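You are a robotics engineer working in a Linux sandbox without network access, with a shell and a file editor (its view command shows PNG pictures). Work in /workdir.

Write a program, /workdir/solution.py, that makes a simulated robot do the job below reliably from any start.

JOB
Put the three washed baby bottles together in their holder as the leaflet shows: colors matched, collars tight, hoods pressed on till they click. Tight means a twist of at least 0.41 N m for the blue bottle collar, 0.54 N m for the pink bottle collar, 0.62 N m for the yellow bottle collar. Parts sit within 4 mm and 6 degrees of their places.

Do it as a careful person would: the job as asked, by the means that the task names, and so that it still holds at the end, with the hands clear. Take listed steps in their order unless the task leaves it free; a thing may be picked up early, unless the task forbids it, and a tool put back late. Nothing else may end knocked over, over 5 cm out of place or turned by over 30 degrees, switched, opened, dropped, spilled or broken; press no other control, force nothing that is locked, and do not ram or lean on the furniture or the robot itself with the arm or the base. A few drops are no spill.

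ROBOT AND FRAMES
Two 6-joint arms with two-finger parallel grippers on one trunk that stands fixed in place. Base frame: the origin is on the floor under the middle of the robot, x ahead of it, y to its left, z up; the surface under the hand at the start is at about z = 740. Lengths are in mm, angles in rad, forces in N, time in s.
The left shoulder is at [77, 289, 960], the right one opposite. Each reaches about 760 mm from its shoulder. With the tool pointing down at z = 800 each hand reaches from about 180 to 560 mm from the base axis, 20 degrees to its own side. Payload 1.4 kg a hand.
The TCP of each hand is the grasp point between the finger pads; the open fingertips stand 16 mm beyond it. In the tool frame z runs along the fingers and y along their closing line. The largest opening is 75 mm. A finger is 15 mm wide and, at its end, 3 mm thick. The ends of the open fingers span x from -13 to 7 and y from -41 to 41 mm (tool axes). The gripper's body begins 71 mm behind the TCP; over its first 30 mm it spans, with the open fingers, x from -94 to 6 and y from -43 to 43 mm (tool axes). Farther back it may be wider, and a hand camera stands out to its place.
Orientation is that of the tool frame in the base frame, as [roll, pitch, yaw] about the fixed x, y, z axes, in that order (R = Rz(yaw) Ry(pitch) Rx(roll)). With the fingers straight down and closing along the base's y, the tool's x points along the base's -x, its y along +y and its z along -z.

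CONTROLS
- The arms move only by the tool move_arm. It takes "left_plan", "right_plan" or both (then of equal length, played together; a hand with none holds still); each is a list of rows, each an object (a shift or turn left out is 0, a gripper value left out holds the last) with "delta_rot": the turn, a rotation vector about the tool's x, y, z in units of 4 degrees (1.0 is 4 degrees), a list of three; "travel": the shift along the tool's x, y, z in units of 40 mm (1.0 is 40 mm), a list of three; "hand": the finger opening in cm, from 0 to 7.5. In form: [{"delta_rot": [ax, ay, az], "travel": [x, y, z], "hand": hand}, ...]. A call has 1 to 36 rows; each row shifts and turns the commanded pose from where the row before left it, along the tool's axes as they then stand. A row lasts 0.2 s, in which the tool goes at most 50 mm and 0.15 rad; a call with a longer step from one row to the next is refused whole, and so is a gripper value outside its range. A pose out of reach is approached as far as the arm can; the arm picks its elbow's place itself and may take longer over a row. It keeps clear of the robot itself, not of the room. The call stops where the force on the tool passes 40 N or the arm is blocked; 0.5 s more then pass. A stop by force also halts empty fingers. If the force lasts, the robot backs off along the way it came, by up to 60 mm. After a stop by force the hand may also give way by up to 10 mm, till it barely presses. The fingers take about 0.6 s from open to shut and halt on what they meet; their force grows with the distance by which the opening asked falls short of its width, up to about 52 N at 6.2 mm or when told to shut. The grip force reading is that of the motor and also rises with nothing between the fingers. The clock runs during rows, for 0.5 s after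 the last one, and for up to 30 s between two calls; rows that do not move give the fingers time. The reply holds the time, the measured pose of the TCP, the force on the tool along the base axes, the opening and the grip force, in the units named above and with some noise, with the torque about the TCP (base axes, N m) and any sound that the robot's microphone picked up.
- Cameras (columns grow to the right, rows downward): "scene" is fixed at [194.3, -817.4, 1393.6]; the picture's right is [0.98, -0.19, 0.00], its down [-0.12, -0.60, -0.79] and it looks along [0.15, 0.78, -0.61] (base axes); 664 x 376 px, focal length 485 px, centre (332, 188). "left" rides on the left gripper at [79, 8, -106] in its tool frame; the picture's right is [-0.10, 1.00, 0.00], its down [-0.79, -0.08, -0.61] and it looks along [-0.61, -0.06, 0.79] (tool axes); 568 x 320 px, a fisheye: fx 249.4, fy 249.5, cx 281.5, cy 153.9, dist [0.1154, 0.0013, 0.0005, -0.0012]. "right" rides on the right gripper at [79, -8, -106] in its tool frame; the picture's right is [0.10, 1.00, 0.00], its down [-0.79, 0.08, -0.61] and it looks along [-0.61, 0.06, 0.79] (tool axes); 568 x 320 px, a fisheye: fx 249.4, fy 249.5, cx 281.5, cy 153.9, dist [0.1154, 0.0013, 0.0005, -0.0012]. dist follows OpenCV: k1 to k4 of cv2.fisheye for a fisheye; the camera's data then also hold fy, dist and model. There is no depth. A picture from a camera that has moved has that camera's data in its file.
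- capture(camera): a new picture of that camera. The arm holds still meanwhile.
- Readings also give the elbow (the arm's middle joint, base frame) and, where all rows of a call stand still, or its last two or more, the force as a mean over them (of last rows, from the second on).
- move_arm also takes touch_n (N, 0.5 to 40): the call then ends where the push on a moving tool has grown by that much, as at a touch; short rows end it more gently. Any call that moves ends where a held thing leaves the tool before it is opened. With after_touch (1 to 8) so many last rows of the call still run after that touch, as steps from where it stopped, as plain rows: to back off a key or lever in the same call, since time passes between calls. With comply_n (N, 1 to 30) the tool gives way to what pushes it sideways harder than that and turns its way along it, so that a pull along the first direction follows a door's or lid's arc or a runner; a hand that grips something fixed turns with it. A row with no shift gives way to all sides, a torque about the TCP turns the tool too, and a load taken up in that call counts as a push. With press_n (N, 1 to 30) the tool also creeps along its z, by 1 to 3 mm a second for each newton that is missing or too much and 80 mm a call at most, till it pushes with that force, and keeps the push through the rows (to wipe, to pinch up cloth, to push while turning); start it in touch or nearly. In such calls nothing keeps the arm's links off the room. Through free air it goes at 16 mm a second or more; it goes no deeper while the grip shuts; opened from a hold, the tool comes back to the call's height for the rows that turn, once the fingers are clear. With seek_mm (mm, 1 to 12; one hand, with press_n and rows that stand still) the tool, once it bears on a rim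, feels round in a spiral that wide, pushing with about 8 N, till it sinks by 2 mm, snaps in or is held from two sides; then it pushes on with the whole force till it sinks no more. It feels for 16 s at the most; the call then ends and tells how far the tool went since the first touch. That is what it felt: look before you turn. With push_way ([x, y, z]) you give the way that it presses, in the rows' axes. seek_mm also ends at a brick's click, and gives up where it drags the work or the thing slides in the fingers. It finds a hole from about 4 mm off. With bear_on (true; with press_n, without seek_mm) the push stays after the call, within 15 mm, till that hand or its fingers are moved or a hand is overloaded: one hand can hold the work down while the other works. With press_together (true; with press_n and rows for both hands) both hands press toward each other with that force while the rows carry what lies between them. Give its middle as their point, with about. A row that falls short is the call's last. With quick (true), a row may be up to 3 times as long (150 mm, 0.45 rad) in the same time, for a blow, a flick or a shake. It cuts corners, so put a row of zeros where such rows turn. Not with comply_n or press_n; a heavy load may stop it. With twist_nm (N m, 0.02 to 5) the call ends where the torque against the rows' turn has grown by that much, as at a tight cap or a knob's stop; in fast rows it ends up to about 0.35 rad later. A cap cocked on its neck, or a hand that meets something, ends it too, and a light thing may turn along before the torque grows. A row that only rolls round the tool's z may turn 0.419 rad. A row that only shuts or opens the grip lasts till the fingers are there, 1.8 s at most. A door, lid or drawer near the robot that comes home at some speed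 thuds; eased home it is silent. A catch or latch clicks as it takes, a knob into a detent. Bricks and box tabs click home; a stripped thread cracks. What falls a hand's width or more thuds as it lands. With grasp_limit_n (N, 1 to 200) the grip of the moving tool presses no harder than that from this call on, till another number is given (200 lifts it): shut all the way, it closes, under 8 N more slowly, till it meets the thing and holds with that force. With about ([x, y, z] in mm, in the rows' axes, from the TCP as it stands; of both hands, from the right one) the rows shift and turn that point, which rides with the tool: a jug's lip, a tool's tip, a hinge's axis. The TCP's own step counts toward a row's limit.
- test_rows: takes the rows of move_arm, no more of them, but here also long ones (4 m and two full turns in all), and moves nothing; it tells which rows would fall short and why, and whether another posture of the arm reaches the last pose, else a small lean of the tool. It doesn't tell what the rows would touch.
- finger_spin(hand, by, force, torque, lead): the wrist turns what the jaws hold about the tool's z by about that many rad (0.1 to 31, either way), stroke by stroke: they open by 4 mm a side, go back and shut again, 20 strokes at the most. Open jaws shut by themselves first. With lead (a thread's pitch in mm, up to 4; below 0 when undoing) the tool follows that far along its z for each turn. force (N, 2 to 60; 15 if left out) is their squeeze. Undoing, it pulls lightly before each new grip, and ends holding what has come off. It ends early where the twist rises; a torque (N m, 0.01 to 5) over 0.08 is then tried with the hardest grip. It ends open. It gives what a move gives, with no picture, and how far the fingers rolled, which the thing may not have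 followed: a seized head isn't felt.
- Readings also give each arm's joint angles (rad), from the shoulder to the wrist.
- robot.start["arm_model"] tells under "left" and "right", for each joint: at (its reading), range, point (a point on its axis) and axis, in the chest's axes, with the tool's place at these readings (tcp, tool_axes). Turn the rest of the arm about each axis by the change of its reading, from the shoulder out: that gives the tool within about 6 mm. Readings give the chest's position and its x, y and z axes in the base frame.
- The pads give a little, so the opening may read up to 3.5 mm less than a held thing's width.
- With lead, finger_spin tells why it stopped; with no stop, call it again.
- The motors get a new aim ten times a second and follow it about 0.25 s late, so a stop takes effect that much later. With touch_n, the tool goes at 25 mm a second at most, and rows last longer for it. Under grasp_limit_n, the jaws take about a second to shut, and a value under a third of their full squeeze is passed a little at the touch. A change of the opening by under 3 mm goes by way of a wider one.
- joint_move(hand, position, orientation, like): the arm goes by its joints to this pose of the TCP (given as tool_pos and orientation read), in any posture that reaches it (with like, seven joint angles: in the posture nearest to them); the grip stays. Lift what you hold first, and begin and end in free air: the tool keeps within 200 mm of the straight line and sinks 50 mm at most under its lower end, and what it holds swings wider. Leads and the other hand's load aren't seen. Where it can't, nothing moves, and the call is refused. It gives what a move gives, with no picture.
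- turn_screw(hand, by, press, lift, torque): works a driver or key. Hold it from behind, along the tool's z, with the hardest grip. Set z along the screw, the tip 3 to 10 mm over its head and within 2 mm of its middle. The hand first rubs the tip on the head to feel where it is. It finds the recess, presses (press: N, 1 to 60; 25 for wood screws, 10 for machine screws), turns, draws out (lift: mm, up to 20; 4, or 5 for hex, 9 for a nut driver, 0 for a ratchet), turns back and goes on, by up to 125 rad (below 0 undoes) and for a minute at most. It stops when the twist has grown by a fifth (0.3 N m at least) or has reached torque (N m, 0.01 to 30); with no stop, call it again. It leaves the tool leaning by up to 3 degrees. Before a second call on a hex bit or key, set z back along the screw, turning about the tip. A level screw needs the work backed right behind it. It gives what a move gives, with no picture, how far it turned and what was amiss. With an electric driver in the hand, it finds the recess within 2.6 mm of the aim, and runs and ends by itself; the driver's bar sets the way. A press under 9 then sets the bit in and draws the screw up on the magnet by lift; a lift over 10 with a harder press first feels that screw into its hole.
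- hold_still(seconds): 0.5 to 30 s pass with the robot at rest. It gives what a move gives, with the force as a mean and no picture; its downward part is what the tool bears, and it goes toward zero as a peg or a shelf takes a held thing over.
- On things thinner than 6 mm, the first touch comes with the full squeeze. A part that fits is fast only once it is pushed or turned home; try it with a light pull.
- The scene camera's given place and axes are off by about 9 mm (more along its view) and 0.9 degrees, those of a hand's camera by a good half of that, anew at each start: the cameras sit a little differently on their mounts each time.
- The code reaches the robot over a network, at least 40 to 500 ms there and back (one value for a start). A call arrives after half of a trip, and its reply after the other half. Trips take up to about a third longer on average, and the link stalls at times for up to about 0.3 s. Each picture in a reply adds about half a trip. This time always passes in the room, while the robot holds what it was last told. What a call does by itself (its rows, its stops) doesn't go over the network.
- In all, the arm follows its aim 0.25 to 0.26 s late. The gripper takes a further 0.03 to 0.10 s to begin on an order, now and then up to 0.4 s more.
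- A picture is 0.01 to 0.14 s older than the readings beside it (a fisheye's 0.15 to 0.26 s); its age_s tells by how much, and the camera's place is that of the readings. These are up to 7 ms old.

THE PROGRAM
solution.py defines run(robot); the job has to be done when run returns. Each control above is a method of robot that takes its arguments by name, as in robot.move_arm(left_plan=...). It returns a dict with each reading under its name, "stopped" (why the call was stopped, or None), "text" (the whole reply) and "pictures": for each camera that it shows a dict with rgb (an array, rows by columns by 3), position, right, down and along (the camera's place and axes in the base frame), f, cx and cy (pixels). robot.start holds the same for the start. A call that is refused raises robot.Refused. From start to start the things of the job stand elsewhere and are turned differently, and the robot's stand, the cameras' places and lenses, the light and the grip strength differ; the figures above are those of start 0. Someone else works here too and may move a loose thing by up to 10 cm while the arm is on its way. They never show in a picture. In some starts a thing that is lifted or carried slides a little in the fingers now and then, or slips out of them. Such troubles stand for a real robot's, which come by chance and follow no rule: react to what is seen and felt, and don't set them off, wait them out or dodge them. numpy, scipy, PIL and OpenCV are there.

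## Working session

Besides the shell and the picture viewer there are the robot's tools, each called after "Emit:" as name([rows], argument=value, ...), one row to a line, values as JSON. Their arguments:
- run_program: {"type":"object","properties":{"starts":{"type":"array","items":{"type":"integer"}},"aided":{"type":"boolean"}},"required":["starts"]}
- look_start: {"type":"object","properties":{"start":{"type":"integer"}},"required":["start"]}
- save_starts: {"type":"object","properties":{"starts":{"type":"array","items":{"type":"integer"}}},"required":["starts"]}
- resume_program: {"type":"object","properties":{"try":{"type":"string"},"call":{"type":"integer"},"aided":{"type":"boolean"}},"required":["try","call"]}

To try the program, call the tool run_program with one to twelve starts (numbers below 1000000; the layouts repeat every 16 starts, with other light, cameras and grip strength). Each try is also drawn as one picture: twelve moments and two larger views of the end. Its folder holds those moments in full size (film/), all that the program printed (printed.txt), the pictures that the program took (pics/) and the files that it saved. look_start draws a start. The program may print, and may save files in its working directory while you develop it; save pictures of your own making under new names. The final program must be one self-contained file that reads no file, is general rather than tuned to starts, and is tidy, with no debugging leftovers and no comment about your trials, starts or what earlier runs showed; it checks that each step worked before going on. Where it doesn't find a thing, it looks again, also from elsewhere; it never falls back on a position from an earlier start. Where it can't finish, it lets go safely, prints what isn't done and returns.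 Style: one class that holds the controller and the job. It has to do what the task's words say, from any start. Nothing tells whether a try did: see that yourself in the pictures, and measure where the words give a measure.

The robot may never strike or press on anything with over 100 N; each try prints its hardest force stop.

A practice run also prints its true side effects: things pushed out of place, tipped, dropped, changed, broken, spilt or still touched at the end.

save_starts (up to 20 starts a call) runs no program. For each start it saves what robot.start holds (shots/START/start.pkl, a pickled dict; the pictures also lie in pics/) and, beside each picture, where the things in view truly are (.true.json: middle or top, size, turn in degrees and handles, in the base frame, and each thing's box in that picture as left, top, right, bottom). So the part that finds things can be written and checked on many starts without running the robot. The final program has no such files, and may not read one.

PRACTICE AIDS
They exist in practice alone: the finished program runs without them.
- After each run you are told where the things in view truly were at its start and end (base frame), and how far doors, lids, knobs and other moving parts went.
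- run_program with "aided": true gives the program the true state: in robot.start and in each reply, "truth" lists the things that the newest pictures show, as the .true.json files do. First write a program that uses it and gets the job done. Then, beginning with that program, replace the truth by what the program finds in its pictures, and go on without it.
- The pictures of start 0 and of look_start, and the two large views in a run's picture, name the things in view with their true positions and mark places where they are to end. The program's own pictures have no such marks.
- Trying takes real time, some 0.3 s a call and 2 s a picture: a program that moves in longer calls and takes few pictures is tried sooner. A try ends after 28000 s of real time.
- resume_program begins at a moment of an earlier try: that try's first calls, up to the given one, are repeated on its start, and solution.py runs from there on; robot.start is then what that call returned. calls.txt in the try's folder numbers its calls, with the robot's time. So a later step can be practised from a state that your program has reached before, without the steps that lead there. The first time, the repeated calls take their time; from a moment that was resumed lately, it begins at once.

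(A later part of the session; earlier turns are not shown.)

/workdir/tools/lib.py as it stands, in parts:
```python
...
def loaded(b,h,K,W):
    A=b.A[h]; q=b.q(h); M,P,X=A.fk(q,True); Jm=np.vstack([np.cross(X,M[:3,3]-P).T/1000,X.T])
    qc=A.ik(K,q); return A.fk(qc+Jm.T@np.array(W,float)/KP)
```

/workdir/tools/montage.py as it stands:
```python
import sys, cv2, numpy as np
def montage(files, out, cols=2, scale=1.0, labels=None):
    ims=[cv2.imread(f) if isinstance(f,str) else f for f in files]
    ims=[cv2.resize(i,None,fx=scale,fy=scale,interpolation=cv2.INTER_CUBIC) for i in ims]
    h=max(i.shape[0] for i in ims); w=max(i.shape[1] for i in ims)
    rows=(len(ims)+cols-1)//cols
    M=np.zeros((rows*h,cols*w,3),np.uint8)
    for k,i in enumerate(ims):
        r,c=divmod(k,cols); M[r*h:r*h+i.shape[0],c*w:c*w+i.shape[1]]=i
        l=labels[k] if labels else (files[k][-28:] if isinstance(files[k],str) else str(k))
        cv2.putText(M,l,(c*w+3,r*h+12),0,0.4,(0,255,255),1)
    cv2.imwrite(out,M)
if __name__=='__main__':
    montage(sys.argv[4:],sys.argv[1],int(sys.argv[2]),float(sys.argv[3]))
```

```bash
cd /workdir; cat runs/015_start0/printed.txt | cut -c1-250
```

```text
      collar [509.0, -181.0, 850.0] [840.0, 860.0] 67.0 bottle [509.0, -181.0, 798.0] -21.0 0 rel 88.0 holder [507.0, -93.0, 758.0] -88.0
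centre         #12 [370.   -0.1 996.8] F [3.5, 3.3, 1.3] M [-0.06, -0.01, -0.05] w 48.6 51.7 []
      collar [370.0, 2.0, 992.0] [982.0, 1003.0] 126.0 bottle [370.0, 2.0, 941.0] 38.0 1 rel 88.0 holder [507.0, -93.0, 758.0] -88.0
      collar [373.0, -2.0, 992.0] [982.0, 1003.0] 125.0 bottle [373.0, -3.0, 941.0] 37.0 1 rel 88.0 holder [507.0, -93.0, 758.0] -88.0
0.04 Mz 0.42 -0.53 []
      collar [373.0, -4.0, 995.0] [984.0, 1005.0] 125.0 bottle [373.0, -6.0, 943.0] 37.0 2 rel 88.0 holder [507.0, -93.0, 758.0] -88.0
0.04 Mz 0.81 -0.83 []
      collar [370.0, -7.0, 995.0] [984.0, 1006.0] 125.0 bottle [371.0, -8.0, 944.0] 38.0 2 rel 87.0 holder [507.0, -93.0, 758.0] -88.0
0.04 Mz 1.22 -1.17 []
      collar [369.0, -7.0, 997.0] [986.0, 1008.0] 125.0 bottle [370.0, -9.0, 945.0] 39.0 2 rel 86.0 holder [507.0, -93.0, 758.0] -88.0
0 Mz 1.12 -1.17 []
      collar [369.0, -7.0, 997.0] [986.0, 1008.0] 124.0 bottle [370.0, -9.0, 945.0] 39.0 2 rel 85.0 holder [507.0, -93.0, 758.0] -88.0
0 Mz 1.05 -1.09 []
      collar [369.0, -8.0, 997.0] [986.0, 1008.0] 124.0 bottle [369.0, -9.0, 945.0] 39.0 2 rel 85.0 holder [507.0, -93.0, 758.0] -88.0
0 Mz 1.0 -1.09 []
      collar [369.0, -8.0, 997.0] [986.0, 1008.0] 124.0 bottle [369.0, -9.0, 945.0] 39.0 2 rel 85.0 holder [507.0, -93.0, 758.0] -88.0
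0 Mz 0.99 -1.05 []
      collar [369.0, -8.0, 997.0] [986.0, 1008.0] 124.0 bottle [369.0, -9.0, 945.0] 39.0 2 rel 85.0 holder [507.0, -93.0, 758.0] -88.0
-0.04 Mz 0.59 -0.56 []
      collar [369.0, -8.0, 997.0] [986.0, 1008.0] 124.0 bottle [369.0, -9.0, 946.0] 39.0 2 rel 85.0 holder [507.0, -93.0, 758.0] -88.0
-0.04 Mz 0.17 -0.11 []
      collar [372.0, -6.0, 998.0] [987.0, 1009.0] 124.0 bottle [373.0, -8.0, 947.0] 39.0 2 rel 85.0 holder [507.0, -93.0, 758.0] -88.0
-0.04 Mz -0.23 0.23 []
      collar [376.0, -6.0, 1000.0] [989.0, 1011.0] 123.0 bottle [378.0, -7.0, 949.0] 39.0 2 rel 84.0 holder [507.0, -93.0, 758.0] -88.0
-0.04 Mz -0.62 0.72 []
      collar [380.0, -6.0, 1000.0] [989.0, 1012.0] 124.0 bottle [382.0, -7.0, 949.0] 38.0 2 rel 86.0 holder [507.0, -93.0, 758.0] -88.0
-0.04 Mz -0.24 0.24 []
      collar [377.0, -7.0, 1000.0] [988.0, 1011.0] 128.0 bottle [379.0, -8.0, 948.0] 34.0 2 rel 94.0 holder [507.0, -93.0, 758.0] -88.0
-0.04 Mz -0.12 0.13 []
      collar [374.0, -8.0, 1000.0] [989.0, 1011.0] 131.0 bottle [376.0, -9.0, 948.0] 31.0 2 rel 100.0 holder [507.0, -93.0, 758.0] -88.0
-0.04 Mz -0.4 0.41 []
      collar [376.0, -8.0, 1000.0] [989.0, 1010.0] 132.0 bottle [377.0, -9.0, 948.0] 30.0 2 rel 102.0 holder [507.0, -93.0, 758.0] -88.0
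-0.04 Mz -0.5 0.53 []
      collar [378.0, -9.0, 1000.0] [989.0, 1011.0] 133.0 bottle [379.0, -10.0, 948.0] 28.0 2 rel 105.0 holder [507.0, -93.0, 758.0] -88.0
-0.04 Mz -0.19 0.21 []
      collar [373.0, -9.0, 999.0] [988.0, 1010.0] 138.0 bottle [373.0, -11.0, 947.0] 25.0 2 rel 113.0 holder [507.0, -93.0, 758.0] -88.0
-0.04 Mz -0.09 0.14 []
      collar [372.0, -10.0, 1000.0] [988.0, 1011.0] 141.0 bottle [372.0, -11.0, 948.0] 22.0 2 rel 119.0 holder [507.0, -93.0, 758.0] -88.0
-0.04 Mz -0.11 0.19 []
      collar [372.0, -10.0, 999.0] [988.0, 1011.0] 143.0 bottle [372.0, -12.0, 948.0] 20.0 2 rel 123.0 holder [507.0, -93.0, 758.0] -88.0
-0.04 Mz -0.14 0.13 []
      collar [373.0, -10.0, 1000.0] [989.0, 1012.0] 145.0 bottle [373.0, -12.0, 949.0] 18.0 2 rel 127.0 holder [507.0, -93.0, 758.0] -88.0
0.04 Mz 0.08 -0.06 []
      collar [374.0, -10.0, 1000.0] [989.0, 1012.0] 144.0 bottle [373.0, -12.0, 949.0] 19.0 2 rel 125.0 holder [507.0, -93.0, 758.0] -88.0
0.04 Mz 0.09 -0.1 []
      collar [375.0, -8.0, 996.0] [985.0, 1007.0] 142.0 bottle [374.0, -10.0, 944.0] 21.0 2 rel 121.0 holder [507.0, -93.0, 758.0] -88.0
0.04 Mz 0.07 -0.08 []
      collar [375.0, -7.0, 995.0] [984.0, 1006.0] 140.0 bottle [374.0, -9.0, 943.0] 23.0 2 rel 117.0 holder [507.0, -93.0, 758.0] -88.0
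0.04 Mz 0.13 -0.06 []
      collar [375.0, -6.0, 995.0] [984.0, 1006.0] 137.0 bottle [374.0, -8.0, 943.0] 25.0 2 rel 112.0 holder [507.0, -93.0, 758.0] -88.0
0.04 Mz 0.11 -0.1 []
      collar [377.0, -7.0, 995.0] [984.0, 1006.0] 135.0 bottle [377.0, -8.0, 944.0] 28.0 2 rel 107.0 holder [507.0, -93.0, 758.0] -88.0
0.04 Mz 0.12 -0.15 []
      collar [376.0, -6.0, 995.0] [984.0, 1006.0] 132.0 bottle [376.0, -8.0, 944.0] 30.0 2 rel 102.0 holder [507.0, -93.0, 758.0] -88.0
0.04 Mz 0.15 -0.14 []
      collar [377.0, -6.0, 995.0] [984.0, 1006.0] 130.0 bottle [378.0, -8.0, 944.0] 32.0 2 rel 98.0 holder [507.0, -93.0, 758.0] -88.0
0.04 Mz 0.23 -0.2 []
      collar [376.0, -6.0, 995.0] [984.0, 1006.0] 128.0 bottle [376.0, -8.0, 944.0] 33.0 2 rel 95.0 holder [507.0, -93.0, 758.0] -88.0
0.04 Mz 0.33 -0.32 []
      collar [375.0, -6.0, 994.0] [983.0, 1006.0] 127.0 bottle [376.0, -8.0, 943.0] 35.0 2 rel 92.0 holder [507.0, -93.0, 758.0] -88.0
0.04 Mz 0.61 -0.66 []
      collar [373.0, -6.0, 995.0] [983.0, 1006.0] 126.0 bottle [373.0, -8.0, 943.0] 36.0 3 rel 90.0 holder [507.0, -93.0, 758.0] -88.0
0.04 Mz 0.97 -0.94 []
      collar [371.0, -7.0, 996.0] [984.0, 1007.0] 126.0 bottle [371.0, -10.0, 945.0] 37.0 3 rel 89.0 holder [507.0, -93.0, 758.0] -88.0
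0.04 Mz 1.25 -1.24 []
      collar [367.0, -7.0, 997.0] [986.0, 1009.0] 125.0 bottle [368.0, -10.0, 946.0] 38.0 3 rel 87.0 holder [507.0, -93.0, 758.0] -88.0
-0.04 Mz 0.68 -0.74 []
      collar [367.0, -7.0, 997.0] [986.0, 1009.0] 125.0 bottle [368.0, -10.0, 946.0] 38.0 3 rel 87.0 holder [507.0, -93.0, 758.0] -88.0
-0.04 Mz 0.34 -0.21 []
      collar [369.0, -7.0, 998.0] [987.0, 1010.0] 125.0 bottle [370.0, -9.0, 947.0] 38.0 2 rel 87.0 holder [507.0, -93.0, 758.0] -88.0
-0.04 Mz -0.09 0.16 []
      collar [374.0, -7.0, 1000.0] [989.0, 1011.0] 124.0 bottle [375.0, -8.0, 949.0] 37.0 2 rel 87.0 holder [507.0, -93.0, 758.0] -88.0
      true: yellow baby bottle [508.0, -181.0, 840.0] yaw -21.0 tilt 2 [787.0, 894.0]
      true: yellow baby bottle [509.0, -181.0, 832.0] yaw -21.0 tilt 2 [778.0, 885.0]
down           #106 [ 510.8 -181.2  854.9] F [1.0, 0.2, 1.1] M [0.05, 0.05, -0.01] w 48.6 52.1 []
      collar [511.0, -180.0, 851.0] [841.0, 862.0] 66.0 bottle [510.0, -181.0, 800.0] -21.0 1 rel 87.0 holder [507.0, -93.0, 758.0] -88.0
      collar [509.0, -182.0, 850.0] [840.0, 860.0] 66.0 bottle [509.0, -182.0, 798.0] -21.0 0 rel 87.0 holder [507.0, -93.0, 758.0] -88.0
      true: yellow bottle hood [359.0, -77.0, 764.0] yaw -25.0 tilt 0 [740.0, 788.0]
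yellow bottle hood #121 [358.  -77.3 759.6] F [1.2, -0.1, -1.2] M [-0.01, 0.01, -0.05] w 69.7 0.1 []
shut           #123 [358.2 -77.2 759.6] F [-0.1, -0.2, 0.5] M [0.03, -0.1, 0.0] w 47.9 51.9 []
lift           #125 [355.8 -80.4 838.2] F [0.6, -1.0, -3.7] M [0.05, -0.08, 0.07] w 47.9 52.0 []
      true: yellow bottle hood [510.0, -181.0, 934.0] yaw -47.0 tilt 1 [909.0, 958.0]
at 45          #134 [ 507.7 -183.7  913.5] F [3.5, 1.0, 0.7] M [-0.07, 0.03, -0.05] w 47.9 52.0 []
      true: yellow bottle hood [509.0, -182.0, 918.0] yaw -47.0 tilt 1 [894.0, 942.0]
at 20          #139 [ 507.2 -183.5  889.6] F [1.5, 0.6, 0.4] M [-0.07, 0.01, -0.05] w 47.9 52.2 []
      true: yellow bottle hood [508.0, -182.0, 894.0] yaw -47.0 tilt 0 [870.0, 918.0]
at 10          #144 [ 508.  -183.8  880.2] F [4.1, 0.8, 0.5] M [-0.05, 0.08, -0.03] w 47.9 51.8 []
      true: yellow bottle hood [509.0, -183.0, 885.0] yaw -47.0 tilt 1 [860.0, 909.0]
at 3           #146 [ 508.  -184.6  878.2] F [-0.9, -1.2, 1.2] M [0.04, 0.03, 0.06] w 47.9 52.2 []
      true: yellow bottle hood [509.0, -183.0, 883.0] yaw -47.0 tilt 1 [859.0, 908.0]
F 5            #148 [ 507.5 -183.7  872.9] F [2.7, 0.9, 5.9] M [-0.01, 0.09, 0.04] w 47.9 52.0 []
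      true: yellow bottle hood [509.0, -182.0, 879.0] yaw -48.0 tilt 1 [855.0, 903.0]
F 10           #150 [ 506.8 -184.5  871.1] F [-0.6, 0.9, 9.8] M [0.02, -0.02, 0.06] w 47.9 51.7 []
      true: yellow bottle hood [509.0, -182.0, 879.0] yaw -48.0 tilt 1 [854.0, 903.0]
F 15           #152 [ 505.5 -184.7  868.7] F [-1.9, 0.8, 13.9] M [0.15, -0.17, 0.0] w 47.9 52.0 ['heard: snap']
      true: yellow bottle hood [509.0, -182.0, 878.0] yaw -48.0 tilt 0 [854.0, 902.0]
F 20           #154 [ 505.2 -184.3  867.5] F [-1.8, -0.2, 17.5] M [0.13, -0.22, 0.04] w 47.9 52.5 []
      true: yellow bottle hood [510.0, -182.0, 878.0] yaw -48.0 tilt 0 [854.0, 902.0]
F 25           #156 [ 502.8 -185.2  864.8] F [1.1, 0.8, 22.6] M [0.15, -0.11, 0.04] w 47.9 51.9 []
      true: yellow bottle hood [509.0, -182.0, 878.0] yaw -48.0 tilt 0 [854.0, 902.0]
F 30           #158 [ 501.4 -185.7  859.4] F [-0.8, 0.5, 26.0] M [0.14, -0.25, -0.04] w 47.9 51.2 []
      true: yellow bottle hood [509.0, -182.0, 878.0] yaw -48.0 tilt 0 [854.0, 902.0]
F 35           #160 [ 500.8 -186.   858.3] F [2.0, 1.5, 30.1] M [0.11, -0.11, 0.03] w 47.9 52.0 []
      true: yellow bottle hood [509.0, -182.0, 878.0] yaw -48.0 tilt 0 [854.0, 902.0]
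unload         #162 [ 508.  -183.9  872.8] F [-4.3, -0.4, -1.0] M [0.12, -0.09, -0.03] w 47.9 51.6 []
      true: yellow bottle hood [509.0, -182.0, 878.0] yaw -48.0 tilt 0 [854.0, 902.0]
      collar [509.0, -182.0, 850.0] [840.0, 860.0] 66.0 bottle [509.0, -182.0, 798.0] -21.0 0 rel 87.0 holder [507.0, -93.0, 758.0] -88.0
```

```bash
cd /workdir
python - <<'E'
import sys; sys.path.insert(0,'tools')
from lib import *
from montage import montage
ims=[np.ascontiguousarray(pickle.load(open(f'shots/{s}/start.pkl','rb'))['pictures']['left' if s%2 else 'right']['rgb'][::-1,::-1,::-1]) for s in range(16)]
montage(ims,'view/a.png',4,.85,[str(s) for s in range(16)])
for s in range(16):
    st=pickle.load(open(f'shots/{s}/start.pkl','rb')); print(s,st['left_tool_pos'],st['right_tool_pos'],st['left_orientation'],st['right_orientation'],st['chest position'],st['pictures']['left']['rgb'].shape,st['pictures']['right']['rgb'].shape,round(st['pictures']['left']['f']))
E
```

```text
0 [316.6, 113.0, 959.2] [325.1, -225.1, 959.1] [3.138, 0.01, 3.142] [3.131, 0.007, 3.141] [0.0, -0.1, 960.1] (320, 568, 3) (320, 568, 3) 249
1 [352.5, 181.1, 959.3] [322.9, -88.1, 959.3] [3.137, 0.007, -3.14] [-3.138, 0.007, -3.136] [-0.1, 0.3, 959.9] (320, 568, 3) (320, 568, 3) 249
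2 [294.4, 405.0, 957.4] [325.9, -269.2, 1007.8] [3.134, -0.016, -3.141] [-3.135, 0.005, -3.14] [-0.1, -0.0, 959.8] (320, 568, 3) (320, 568, 3) 249
3 [262.9, 79.9, 1004.9] [348.8, -184.1, 959.0] [3.137, 0.007, 3.138] [3.131, 0.0, -3.14] [-0.0, 0.1, 960.0] (320, 568, 3) (320, 568, 3) 249
4 [311.3, 342.0, 964.2] [312.0, -360.8, 959.3] [3.138, 0.004, 3.14] [-3.134, -0.012, 3.138] [-0.1, -0.1, 959.9] (320, 568, 3) (320, 568, 3) 249
5 [306.5, 130.0, 959.6] [274.0, -447.0, 957.2] [-3.131, 0.002, 3.138] [-3.14, -0.009, 3.142] [0.0, 0.0, 959.8] (320, 568, 3) (320, 568, 3) 249
6 [296.1, 154.7, 1002.5] [271.6, -447.3, 961.3] [-3.132, 0.002, 3.14] [3.141, -0.012, -3.141] [0.1, -0.0, 960.2] (320, 568, 3) (320, 568, 3) 249
7 [294.3, 156.0, 1011.0] [272.6, -445.7, 994.1] [-3.133, -0.003, 3.14] [-3.139, 0.0, 3.14] [-0.0, -0.2, 960.1] (320, 568, 3) (320, 568, 3) 249
8 [277.0, 439.9, 957.7] [376.9, -214.0, 958.7] [3.136, 0.0, -3.136] [3.129, 0.007, -3.141] [-0.0, 0.2, 960.2] (320, 568, 3) (320, 568, 3) 249
9 [305.5, 132.0, 1010.2] [274.8, -453.4, 967.3] [-3.131, 0.0, 3.136] [-3.124, 0.002, 3.136] [0.1, 0.1, 960.0] (320, 568, 3) (320, 568, 3) 249
10 [304.0, 138.1, 958.8] [302.7, -138.7, 959.1] [-3.137, -0.004, -3.14] [3.133, 0.0, -3.135] [0.2, 0.2, 960.2] (320, 568, 3) (320, 568, 3) 249
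11 [295.2, 159.9, 989.1] [321.8, -88.1, 963.7] [3.14, 0.01, 3.138] [-3.14, 0.004, -3.134] [-0.0, 0.0, 960.1] (320, 568, 3) (320, 568, 3) 249
12 [318.1, 100.1, 960.2] [255.9, -472.6, 957.3] [-3.129, 0.002, 3.138] [-3.129, 0.0, 3.135] [0.0, 0.1, 960.0] (320, 568, 3) (320, 568, 3) 249
13 [296.6, 262.9, 959.0] [396.5, -296.8, 959.6] [3.136, 0.005, 3.142] [3.131, 0.0, -3.129] [0.0, -0.0, 960.1] (320, 568, 3) (320, 568, 3) 249
14 [350.8, 181.5, 959.1] [265.7, -77.8, 1016.7] [-3.139, 0.002, 3.138] [3.128, 0.023, -3.14] [-0.1, -0.0, 959.8] (320, 568, 3) (320, 568, 3) 249
15 [324.0, 260.6, 957.9] [288.6, -420.9, 956.2] [-3.136, -0.021, 3.14] [-3.131, -0.007, 3.136] [-0.1, 0.1, 959.9] (320, 568, 3) (320, 568, 3) 249
```

View /workdir/view/a.png

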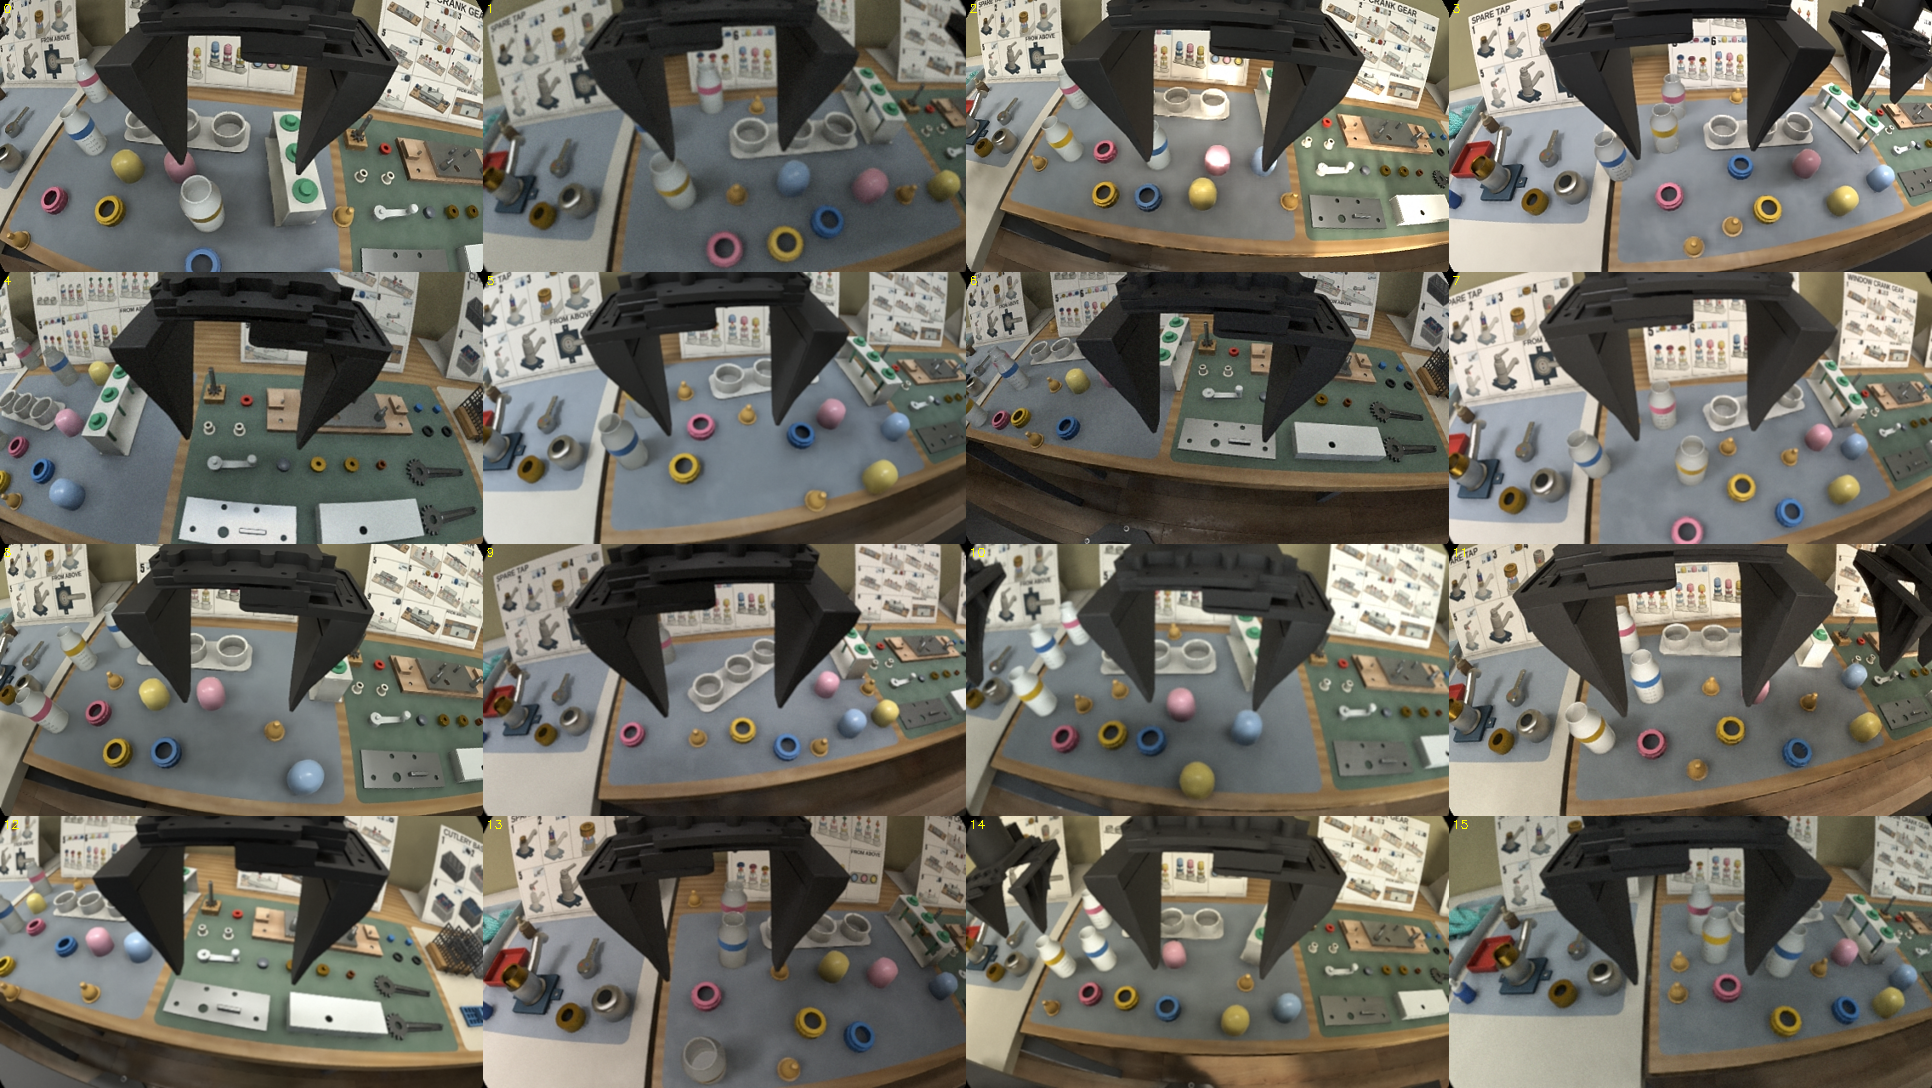

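Emit:
look_start(start=7)

```text
time_s: 0.0
left_tool_pos: [294.3, 156.0, 1011.0]
left_orientation: [-3.133, -0.003, 3.14]
left_contact_force: [-0.5, 0.0, -0.6]
left_moment: [-0.05, 0.02, 0.0]
left_gripper_width: 75.0
left_finger_force: 0.0
left_joint angles: [0.473, 0.162, 0.0, 1.527, 1.45, 1.562, 0.471]
left_elbow: [115.9, 271.2, 1221.0]
right_tool_pos: [272.6, -445.7, 994.1]
right_orientation: [-3.139, 0.0, 3.14]
right_contact_force: [0.3, -0.7, 0.5]
right_moment: [0.0, -0.02, 0.0]
right_gripper_width: 75.0
right_finger_force: 0.0
right_joint angles: [-0.517, 0.086, 0.0, 1.679, 1.374, 1.573, -0.515]
right_elbow: [96.9, -321.0, 1223.2]
chest position: [-0.0, -0.2, 960.1]
chest axes: [[1.0, 0.0004, 0.0], [-0.0004, 1.0, 0.0], [0.0, 0.0, 1.0]]
pictures: runs/016_start7/pics/000_scene.png, runs/016_start7/pics/000_right.png, runs/016_start7/pics/000_left.png
```

```bash
cd /workdir; ls; ls runs; wc -l tools/*.py; cat tools/lib.py
```

```text
pics
runs
shots
solution.py
start0
tools
view
002_start1
003_start0
004_start0
004_start5
005_start0
006_start0
007_start0
008_start0
009_start0
010_start0
011_start0
012_start0
013_start0
014_start0
015_start0
016_start7
   83 tools/ba.py
   82 tools/fit.py
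   19 tools/lag.py
  178 tools/lib.py
   14 tools/montage.py
    9 tools/shots.py
   22 tools/stiff.py
  407 total
import numpy as np, pickle, json, cv2, time
from scipy.spatial.transform import Rotation as Rot
np.set_printoptions(precision=2,suppress=True,linewidth=170)
def rv(v): return Rot.from_rotvec(v).as_matrix()
def lg(R): return Rot.from_matrix(R).as_rotvec()
def T(R,p):
    M=np.eye(4); M[:3,:3]=R; M[:3,3]=p; return M
inv=np.linalg.inv
def unit(v): v=np.asarray(v,float); return v/np.linalg.norm(v,axis=-1,keepdims=True)
def pose(r,h): return T(Rot.from_euler('xyz',r[h+'_orientation']).as_matrix(),r[h+'_tool_pos'])
def down(p,yaw=0,tilt=0):
    return T(rv([0,0,yaw])@rv([0,-tilt,0])@np.diag([-1.,1,-1]),p)
def campose(p):
    U,_,V=np.linalg.svd(np.array([p['right'],p['down'],p['along']]).T)
    return T(U@V,p['position'])
J=[0,1,3,4,5,6]
class Arm:
    def __init__(s,start,h):
        m=start['arm_model'][h]; c=np.array(start['chest position'])
        s.at=np.array(m['at'])[J]; s.rng=np.array(m['range'])[J]; s.pt=np.array(m['point'])[J]+c; s.ax=unit(np.array(m['axis'])[J])
        U,_,V=np.linalg.svd(np.array(m['tool_axes']).T); s.M=T(U@V,np.array(m['tcp'])+c)
    def fk(s,q,full=False):
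        A=np.eye(4); P=[];X=[]
        for i in range(6):
            P.append(A[:3,:3]@s.pt[i]+A[:3,3]); X.append(A[:3,:3]@s.ax[i])
            R=rv(s.ax[i]*(q[i]-s.at[i])); A=A@T(R,s.pt[i]-R@s.pt[i])
        return (A@s.M,np.array(P),np.array(X)) if full else A@s.M
    def ik(s,G,q=None):
        q=np.array(s.at if q is None else q,float)
        for it in range(40):
            M,P,X=s.fk(q,True)
            e=np.r_[G[:3,3]-M[:3,3],200*lg(G[:3,:3]@M[:3,:3].T)]
            if np.linalg.norm(e)<.05: return q
            Jm=np.vstack([np.cross(X,M[:3,3]-P).T,200*X.T])
            d=np.linalg.solve(Jm.T@Jm+10*np.eye(6),Jm.T@e); d*=min(1,.4/abs(d).max())
            q=np.clip(q+d,s.rng[:,0]+.05,s.rng[:,1]-.05)
        return None
def project(pic,C,P):
    X=(np.asarray(P,float)-C[:3,3])@C[:3,:3]
    if 'dist' in pic:
        r=np.hypot(X[...,0],X[...,1])+1e-9; t=np.arctan2(r,X[...,2]); k=pic['dist']; t2=t*t
        d=t*(1+t2*(k[0]+t2*(k[1]+t2*(k[2]+t2*k[3]))))/r
        return np.stack([pic['cx']+pic['f']*d*X[...,0],pic['cy']+pic['fy']*d*X[...,1]],-1)
    return np.stack([pic['cx']+pic['f']*X[...,0]/X[...,2],pic['cy']+pic['f']*X[...,1]/X[...,2]],-1)
def rays(pic,uv):
    uv=np.asarray(uv,float); x=(uv[...,0]-pic['cx'])/pic['f']; y=(uv[...,1]-pic['cy'])/pic.get('fy',pic['f'])
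    if 'dist' not in pic: return unit(np.stack([x,y,np.ones_like(x)],-1))
    d=np.hypot(x,y)+1e-9; k=pic['dist']; t=d.copy()
    for _ in range(8):
        t2=t*t; t=t-(t*(1+t2*(k[0]+t2*(k[1]+t2*(k[2]+t2*k[3]))))-d)/(1+t2*(3*k[0]+t2*(5*k[1]+t2*(7*k[2]+9*t2*k[3]))))
    return np.stack([np.sin(t)*x/d,np.sin(t)*y/d,np.cos(t)],-1)
class Bot:
    def __init__(s,robot):
        s.robot=robot; s.r=robot.start; s.log=[('start',{},robot.start)]
        s.cmd={h:pose(s.r,h) for h in('left','right')}; s.shots=[]
    def call(s,name,**k):
        r=getattr(s.robot,name)(**k); s.log.append((name,k,r))
        if 'left_tool_pos' in r: s.r=r
        return r
    def rows(s,A,B,step=40,turn=.13,n=1):
        w=lg(A[:3,:3].T@B[:3,:3]); d=B[:3,3]-A[:3,3]
        n=int(max(n,np.ceil(np.linalg.norm(d)/step),np.ceil(np.linalg.norm(w)/turn)))
        return [{'delta_rot':list(np.degrees(w/n)/4),'travel':list((A[:3,:3]@rv(w*i/n)).T@d/n/40)} for i in range(n)]
    def go(s,h,*goals,step=40,turn=.13,rest=1,**k):
        rows=[]
        for G in goals: rows+=s.rows(s.cmd[h],G,step,turn); s.cmd[h]=G.copy()
        rows+=[{'travel':[0,0,0]}]*rest
        while rows:
            r=s.call('move_arm',**{h+'_plan':rows[:36]},**k); rows=rows[36:]
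            if r['stopped']: print('stopped',r['stopped']); s.cmd[h]=pose(r,h); break
        return r
    def hand(s,h,w,n=1,**k): return s.call('move_arm',**{h+'_plan':[{'hand':w/10}]*n},**k)
    def shot(s,c,tag=''):
        r=s.call('capture',camera=c); p=r['pictures'][c]
        p=dict(p,cam=c,read={k:v for k,v in s.r.items() if k not in('pictures','text','truth','arm_model')},truth=r.get('truth'),tag=tag,cmd=s.cmd.get(c))
        s.shots.append(p); return p
    def save(s): pickle.dump(dict(start=s.robot.start,shots=s.shots,log=[(n,k,{a:b for a,b in r.items() if a!='pictures'}) for n,k,r in s.log]),open('log.pkl','wb'))
def truth(s):
    D={}
    for c in ['scene','left','right']:
        for t in json.load(open(f'/workdir/shots/{s}/pics/000_{c}.true.json'))['things']: D[(t['name'],tuple(t['centre']))]=t
    return [D[k] for k in sorted(D)]
X6=lambda x:T(rv(np.asarray(x[3:])/100),x[:3])
def tau(a,q):
    M,P,X=a.fk(q,True)
    coms=[(1,(P[1]+P[2])/2,1.2),(2,(P[2]+P[3])/2,.9),(3,(P[3]+P[4])/2,.45),(4,P[5],.4),(5,(M@[-43,0,-90,1])[:3],.6)]
    return np.array([sum(np.cross(c-P[j],[0,0,-9.81*m])@X[j] for k,c,m in coms if k>=j)/1000 for j in range(6)])
class CalBot(Bot):
    def __init__(s,robot,no):
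        Bot.__init__(s,robot); st=pickle.load(open(f'/workdir/shots/{no}/start.pkl','rb')); s.no=no
        c=pickle.load(open(f'/workdir/runs/004_start{no}/cal.pkl','rb')); x=[c[h][0] for h in('left','right')]; s.B={h:c[h][1] for h in c}
        s.A={h:Arm(st,h) for h in('left','right')}; s.y=dict(zip(s.A,x)); s.bl={h:np.zeros(6) for h in s.A}
        s.Mt={h:inv(pose(st,h))@campose(st['pictures'][h])@X6(s.y[h][:6]) for h in s.A}
    def q(s,h): return np.array(s.r[h+'_joint angles'])[J]
    def call(s,name,**k):
        q0={h:s.q(h) for h in s.A}; r=Bot.call(s,name,**k)
        for h in s.A: s.bl[h]=np.clip(s.bl[h]+(s.q(h)-q0[h])/.004,-1,1)
        return r
    def dq(s,h,q): y=s.y[h]; return (y[6:12]+y[12:18]*tau(s.A[h],q)+y[18:24]*s.bl[h])/100
    def true(s,h):
        q=s.q(h); return s.B[h]@s.A[h].fk(q+s.dq(h,q))@inv(s.A[h].fk(q))@pose(s.r,h)
    def read(s,h,G):
        q=s.A[h].ik(inv(s.B[h])@G,s.q(h))
        if q is None: raise RuntimeError('out of reach %s'%G)
        return s.A[h].fk(q-s.dq(h,q))
    def to(s,h,*G,fine=0,**k):
        r=s.go(h,*[s.read(h,g) for g in G],**k)
        for i in range(fine):
            M=s.true(h); d=G[-1][:3,3]-M[:3,3]; w=lg(G[-1][:3,:3]@M[:3,:3].T)
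            if np.linalg.norm(d)<.6: break
            C=s.cmd[h]; r=s.go(h,T(rv(w*.6)@C[:3,:3],C[:3,3]+d*.8))
        return r
    def shot(s,c,tag=''):
        p=Bot.shot(s,c,tag)
        if c!='scene': p['tool']=s.true(c); p['C']=p['tool']@s.Mt[c]
        return p
    def say(s,h,tag=''):
        r=s.r; M=s.true(h)
        extra=[l for l in r['text'].split('\n') if not l.startswith(('left_','right_','chest','time_s','truth','right joints','left joints'))]
        print('%-14s'%tag,'#%d'%len(s.log),M[:3,3].round(1),'F',r[h+'_contact_force'],'M',r[h+'_moment'],'w',r[h+'_gripper_width'],r[h+'_finger_force'],extra)
    def az(s,h,p): return np.arctan2(p[1]-(300 if h=='left' else -300),p[0]-60)
def zoom(p,P,half=45,n=460,rings=(),axis=None,C=None,gain=1.0):
    """virtual view looking at P, world-up is up"""
    C=p['C'] if C is None else C; P=np.array(P,float); z=unit(P-C[:3,3]); x=unit(np.cross(z,[0,0,1])); y=np.cross(z,x); D=np.linalg.norm(P-C[:3,3])
    g=(np.arange(n)-n/2+.5)/n*2*half; W=P+g[None,:,None]*x+g[:,None,None]*y
    uv=project(p,C,W).astype(np.float32); im=cv2.remap(np.ascontiguousarray(p['rgb'][...,::-1]),uv[...,0],uv[...,1],cv2.INTER_CUBIC)
    im=np.clip(im*gain,0,255).astype(np.uint8)
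    def pr(X):
        Y=X-C[:3,3]; return np.stack([Y@x,Y@y],-1)/(Y@z)[...,None]*D/(2*half)*n+n/2-.5
    a=np.linspace(0,2*np.pi,48,endpoint=False)
    for c,r in rings:
        for u in pr(np.array(c)+r*np.stack([np.cos(a),np.sin(a),0*a],-1)): cv2.circle(im,(int(u[0]*8),int(u[1]*8)),6,(0,0,255),-1,cv2.LINE_AA,3)
    return im

def recal(D,no):
    class R: start=D['start']
    b=CalBot(R,no); it=iter(D['shots'])
    for n,k,r in D['log'][1:]:
        setattr(R,n,lambda **kw:r); b.call(n)
        if n=='capture':
            p=next(it)
            if p['cam']!='scene': p['tool']=b.true(p['cam']); p['C']=p['tool']@b.Mt[p['cam']]; p['tools']={h:b.true(h) for h in b.A}
    return b
def tr(b,*keys,cam='scene'):
    p=b.shot(cam)
    for t in p['truth'] or []:
        if any(k in t['name'] for k in keys): print('      true:',t['name'],t['centre'],'yaw',t['yaw'],'tilt',t['tilt'],t['foot_top_z'],{k:v for k,v in t.items() if k not in('name','centre','yaw','tilt','foot_top_z','box','size')})
def up(G,d): G=G.copy(); G[2,3]+=d; return G
def spin(G,c,a):
    R=rv([0,0,a]); c=np.array([c[0],c[1],0.]); return T(R,c-R@c)@G
Z=[{'travel':[0,0,0]}]
class Dev(CalBot):
    def thing(s,name,near=None,h=None):
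        for cam in ([h] if h else [])+['scene']:
            p=s.shot(cam,name); L=[t for t in p['truth'] or [] if name in t['name']]
            if near is not None: L=[t for t in L if np.linalg.norm(np.array(t['centre'][:len(near)])-near)<60]; L.sort(key=lambda t:np.linalg.norm(np.array(t['centre'][:len(near)])-near))
            if L: break
        t=L[0]; print('      true:',t['name'],t['centre'],'yaw',t['yaw'],'tilt',t['tilt'],t['foot_top_z']); return t
    def over(s,h,G,z=930,**k):
        M=s.true(h); s.to(h,up(M,max(0,z-M[2,3])),up(G,max(0,z-G[2,3])),G,**k)
    def pick(s,h,name,p,z,w,tilt,yaw=0,lift=90,**k):
        t=s.thing(name,p); p=t['centre'][:2]
        G=down([*p,z],s.az(h,p)+yaw,tilt); s.hand(h,w); s.over(h,up(G,30),fine=2)
        s.to(h,G,step=10,fine=4); s.say(h,name); s.shot(h,name); s.hand(h,0,**k); s.say(h,'shut'); s.shot(h,name)
        s.to(h,up(G,lift),step=15); s.say(h,'lift')
    def hover(s,h,name,c,foot,z,tilt,yaw=0):
        G=down([*c,z],s.az(h,c)+yaw,tilt); s.over(h,G,z=z+15,fine=3)
        t=s.thing(name,s.true(h)[:3,3],h); M=s.true(h)
        G[:3,3]=M[:3,3]+np.r_[c,foot]-np.r_[t['centre'][:2],t['foot_top_z'][0]]
        return G
def state(b,cam,col='yellow'):
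    p=b.shot(cam); D={x['name']:x for x in p['truth']}; C=D.get(col+' bottle collar'); B=D.get(col+' baby bottle'); H=D.get('bottle holder',{})
    if C is None or B is None: print('      not seen'); return C
    print('      collar',C['centre'],C['foot_top_z'],C['yaw'],'bottle',B['centre'],B['yaw'],B['tilt'],'rel',(C['yaw']-B['yaw'])%360,'holder',H.get('centre'),H.get('yaw')); return C
KP=np.array([80,80,80,10,10,10.])
def loaded(b,h,K,W):
    A=b.A[h]; q=b.q(h); M,P,X=A.fk(q,True); Jm=np.vstack([np.cross(X,M[:3,3]-P).T/1000,X.T])
    qc=A.ik(K,q); return A.fk(qc+Jm.T@np.array(W,float)/KP)
```

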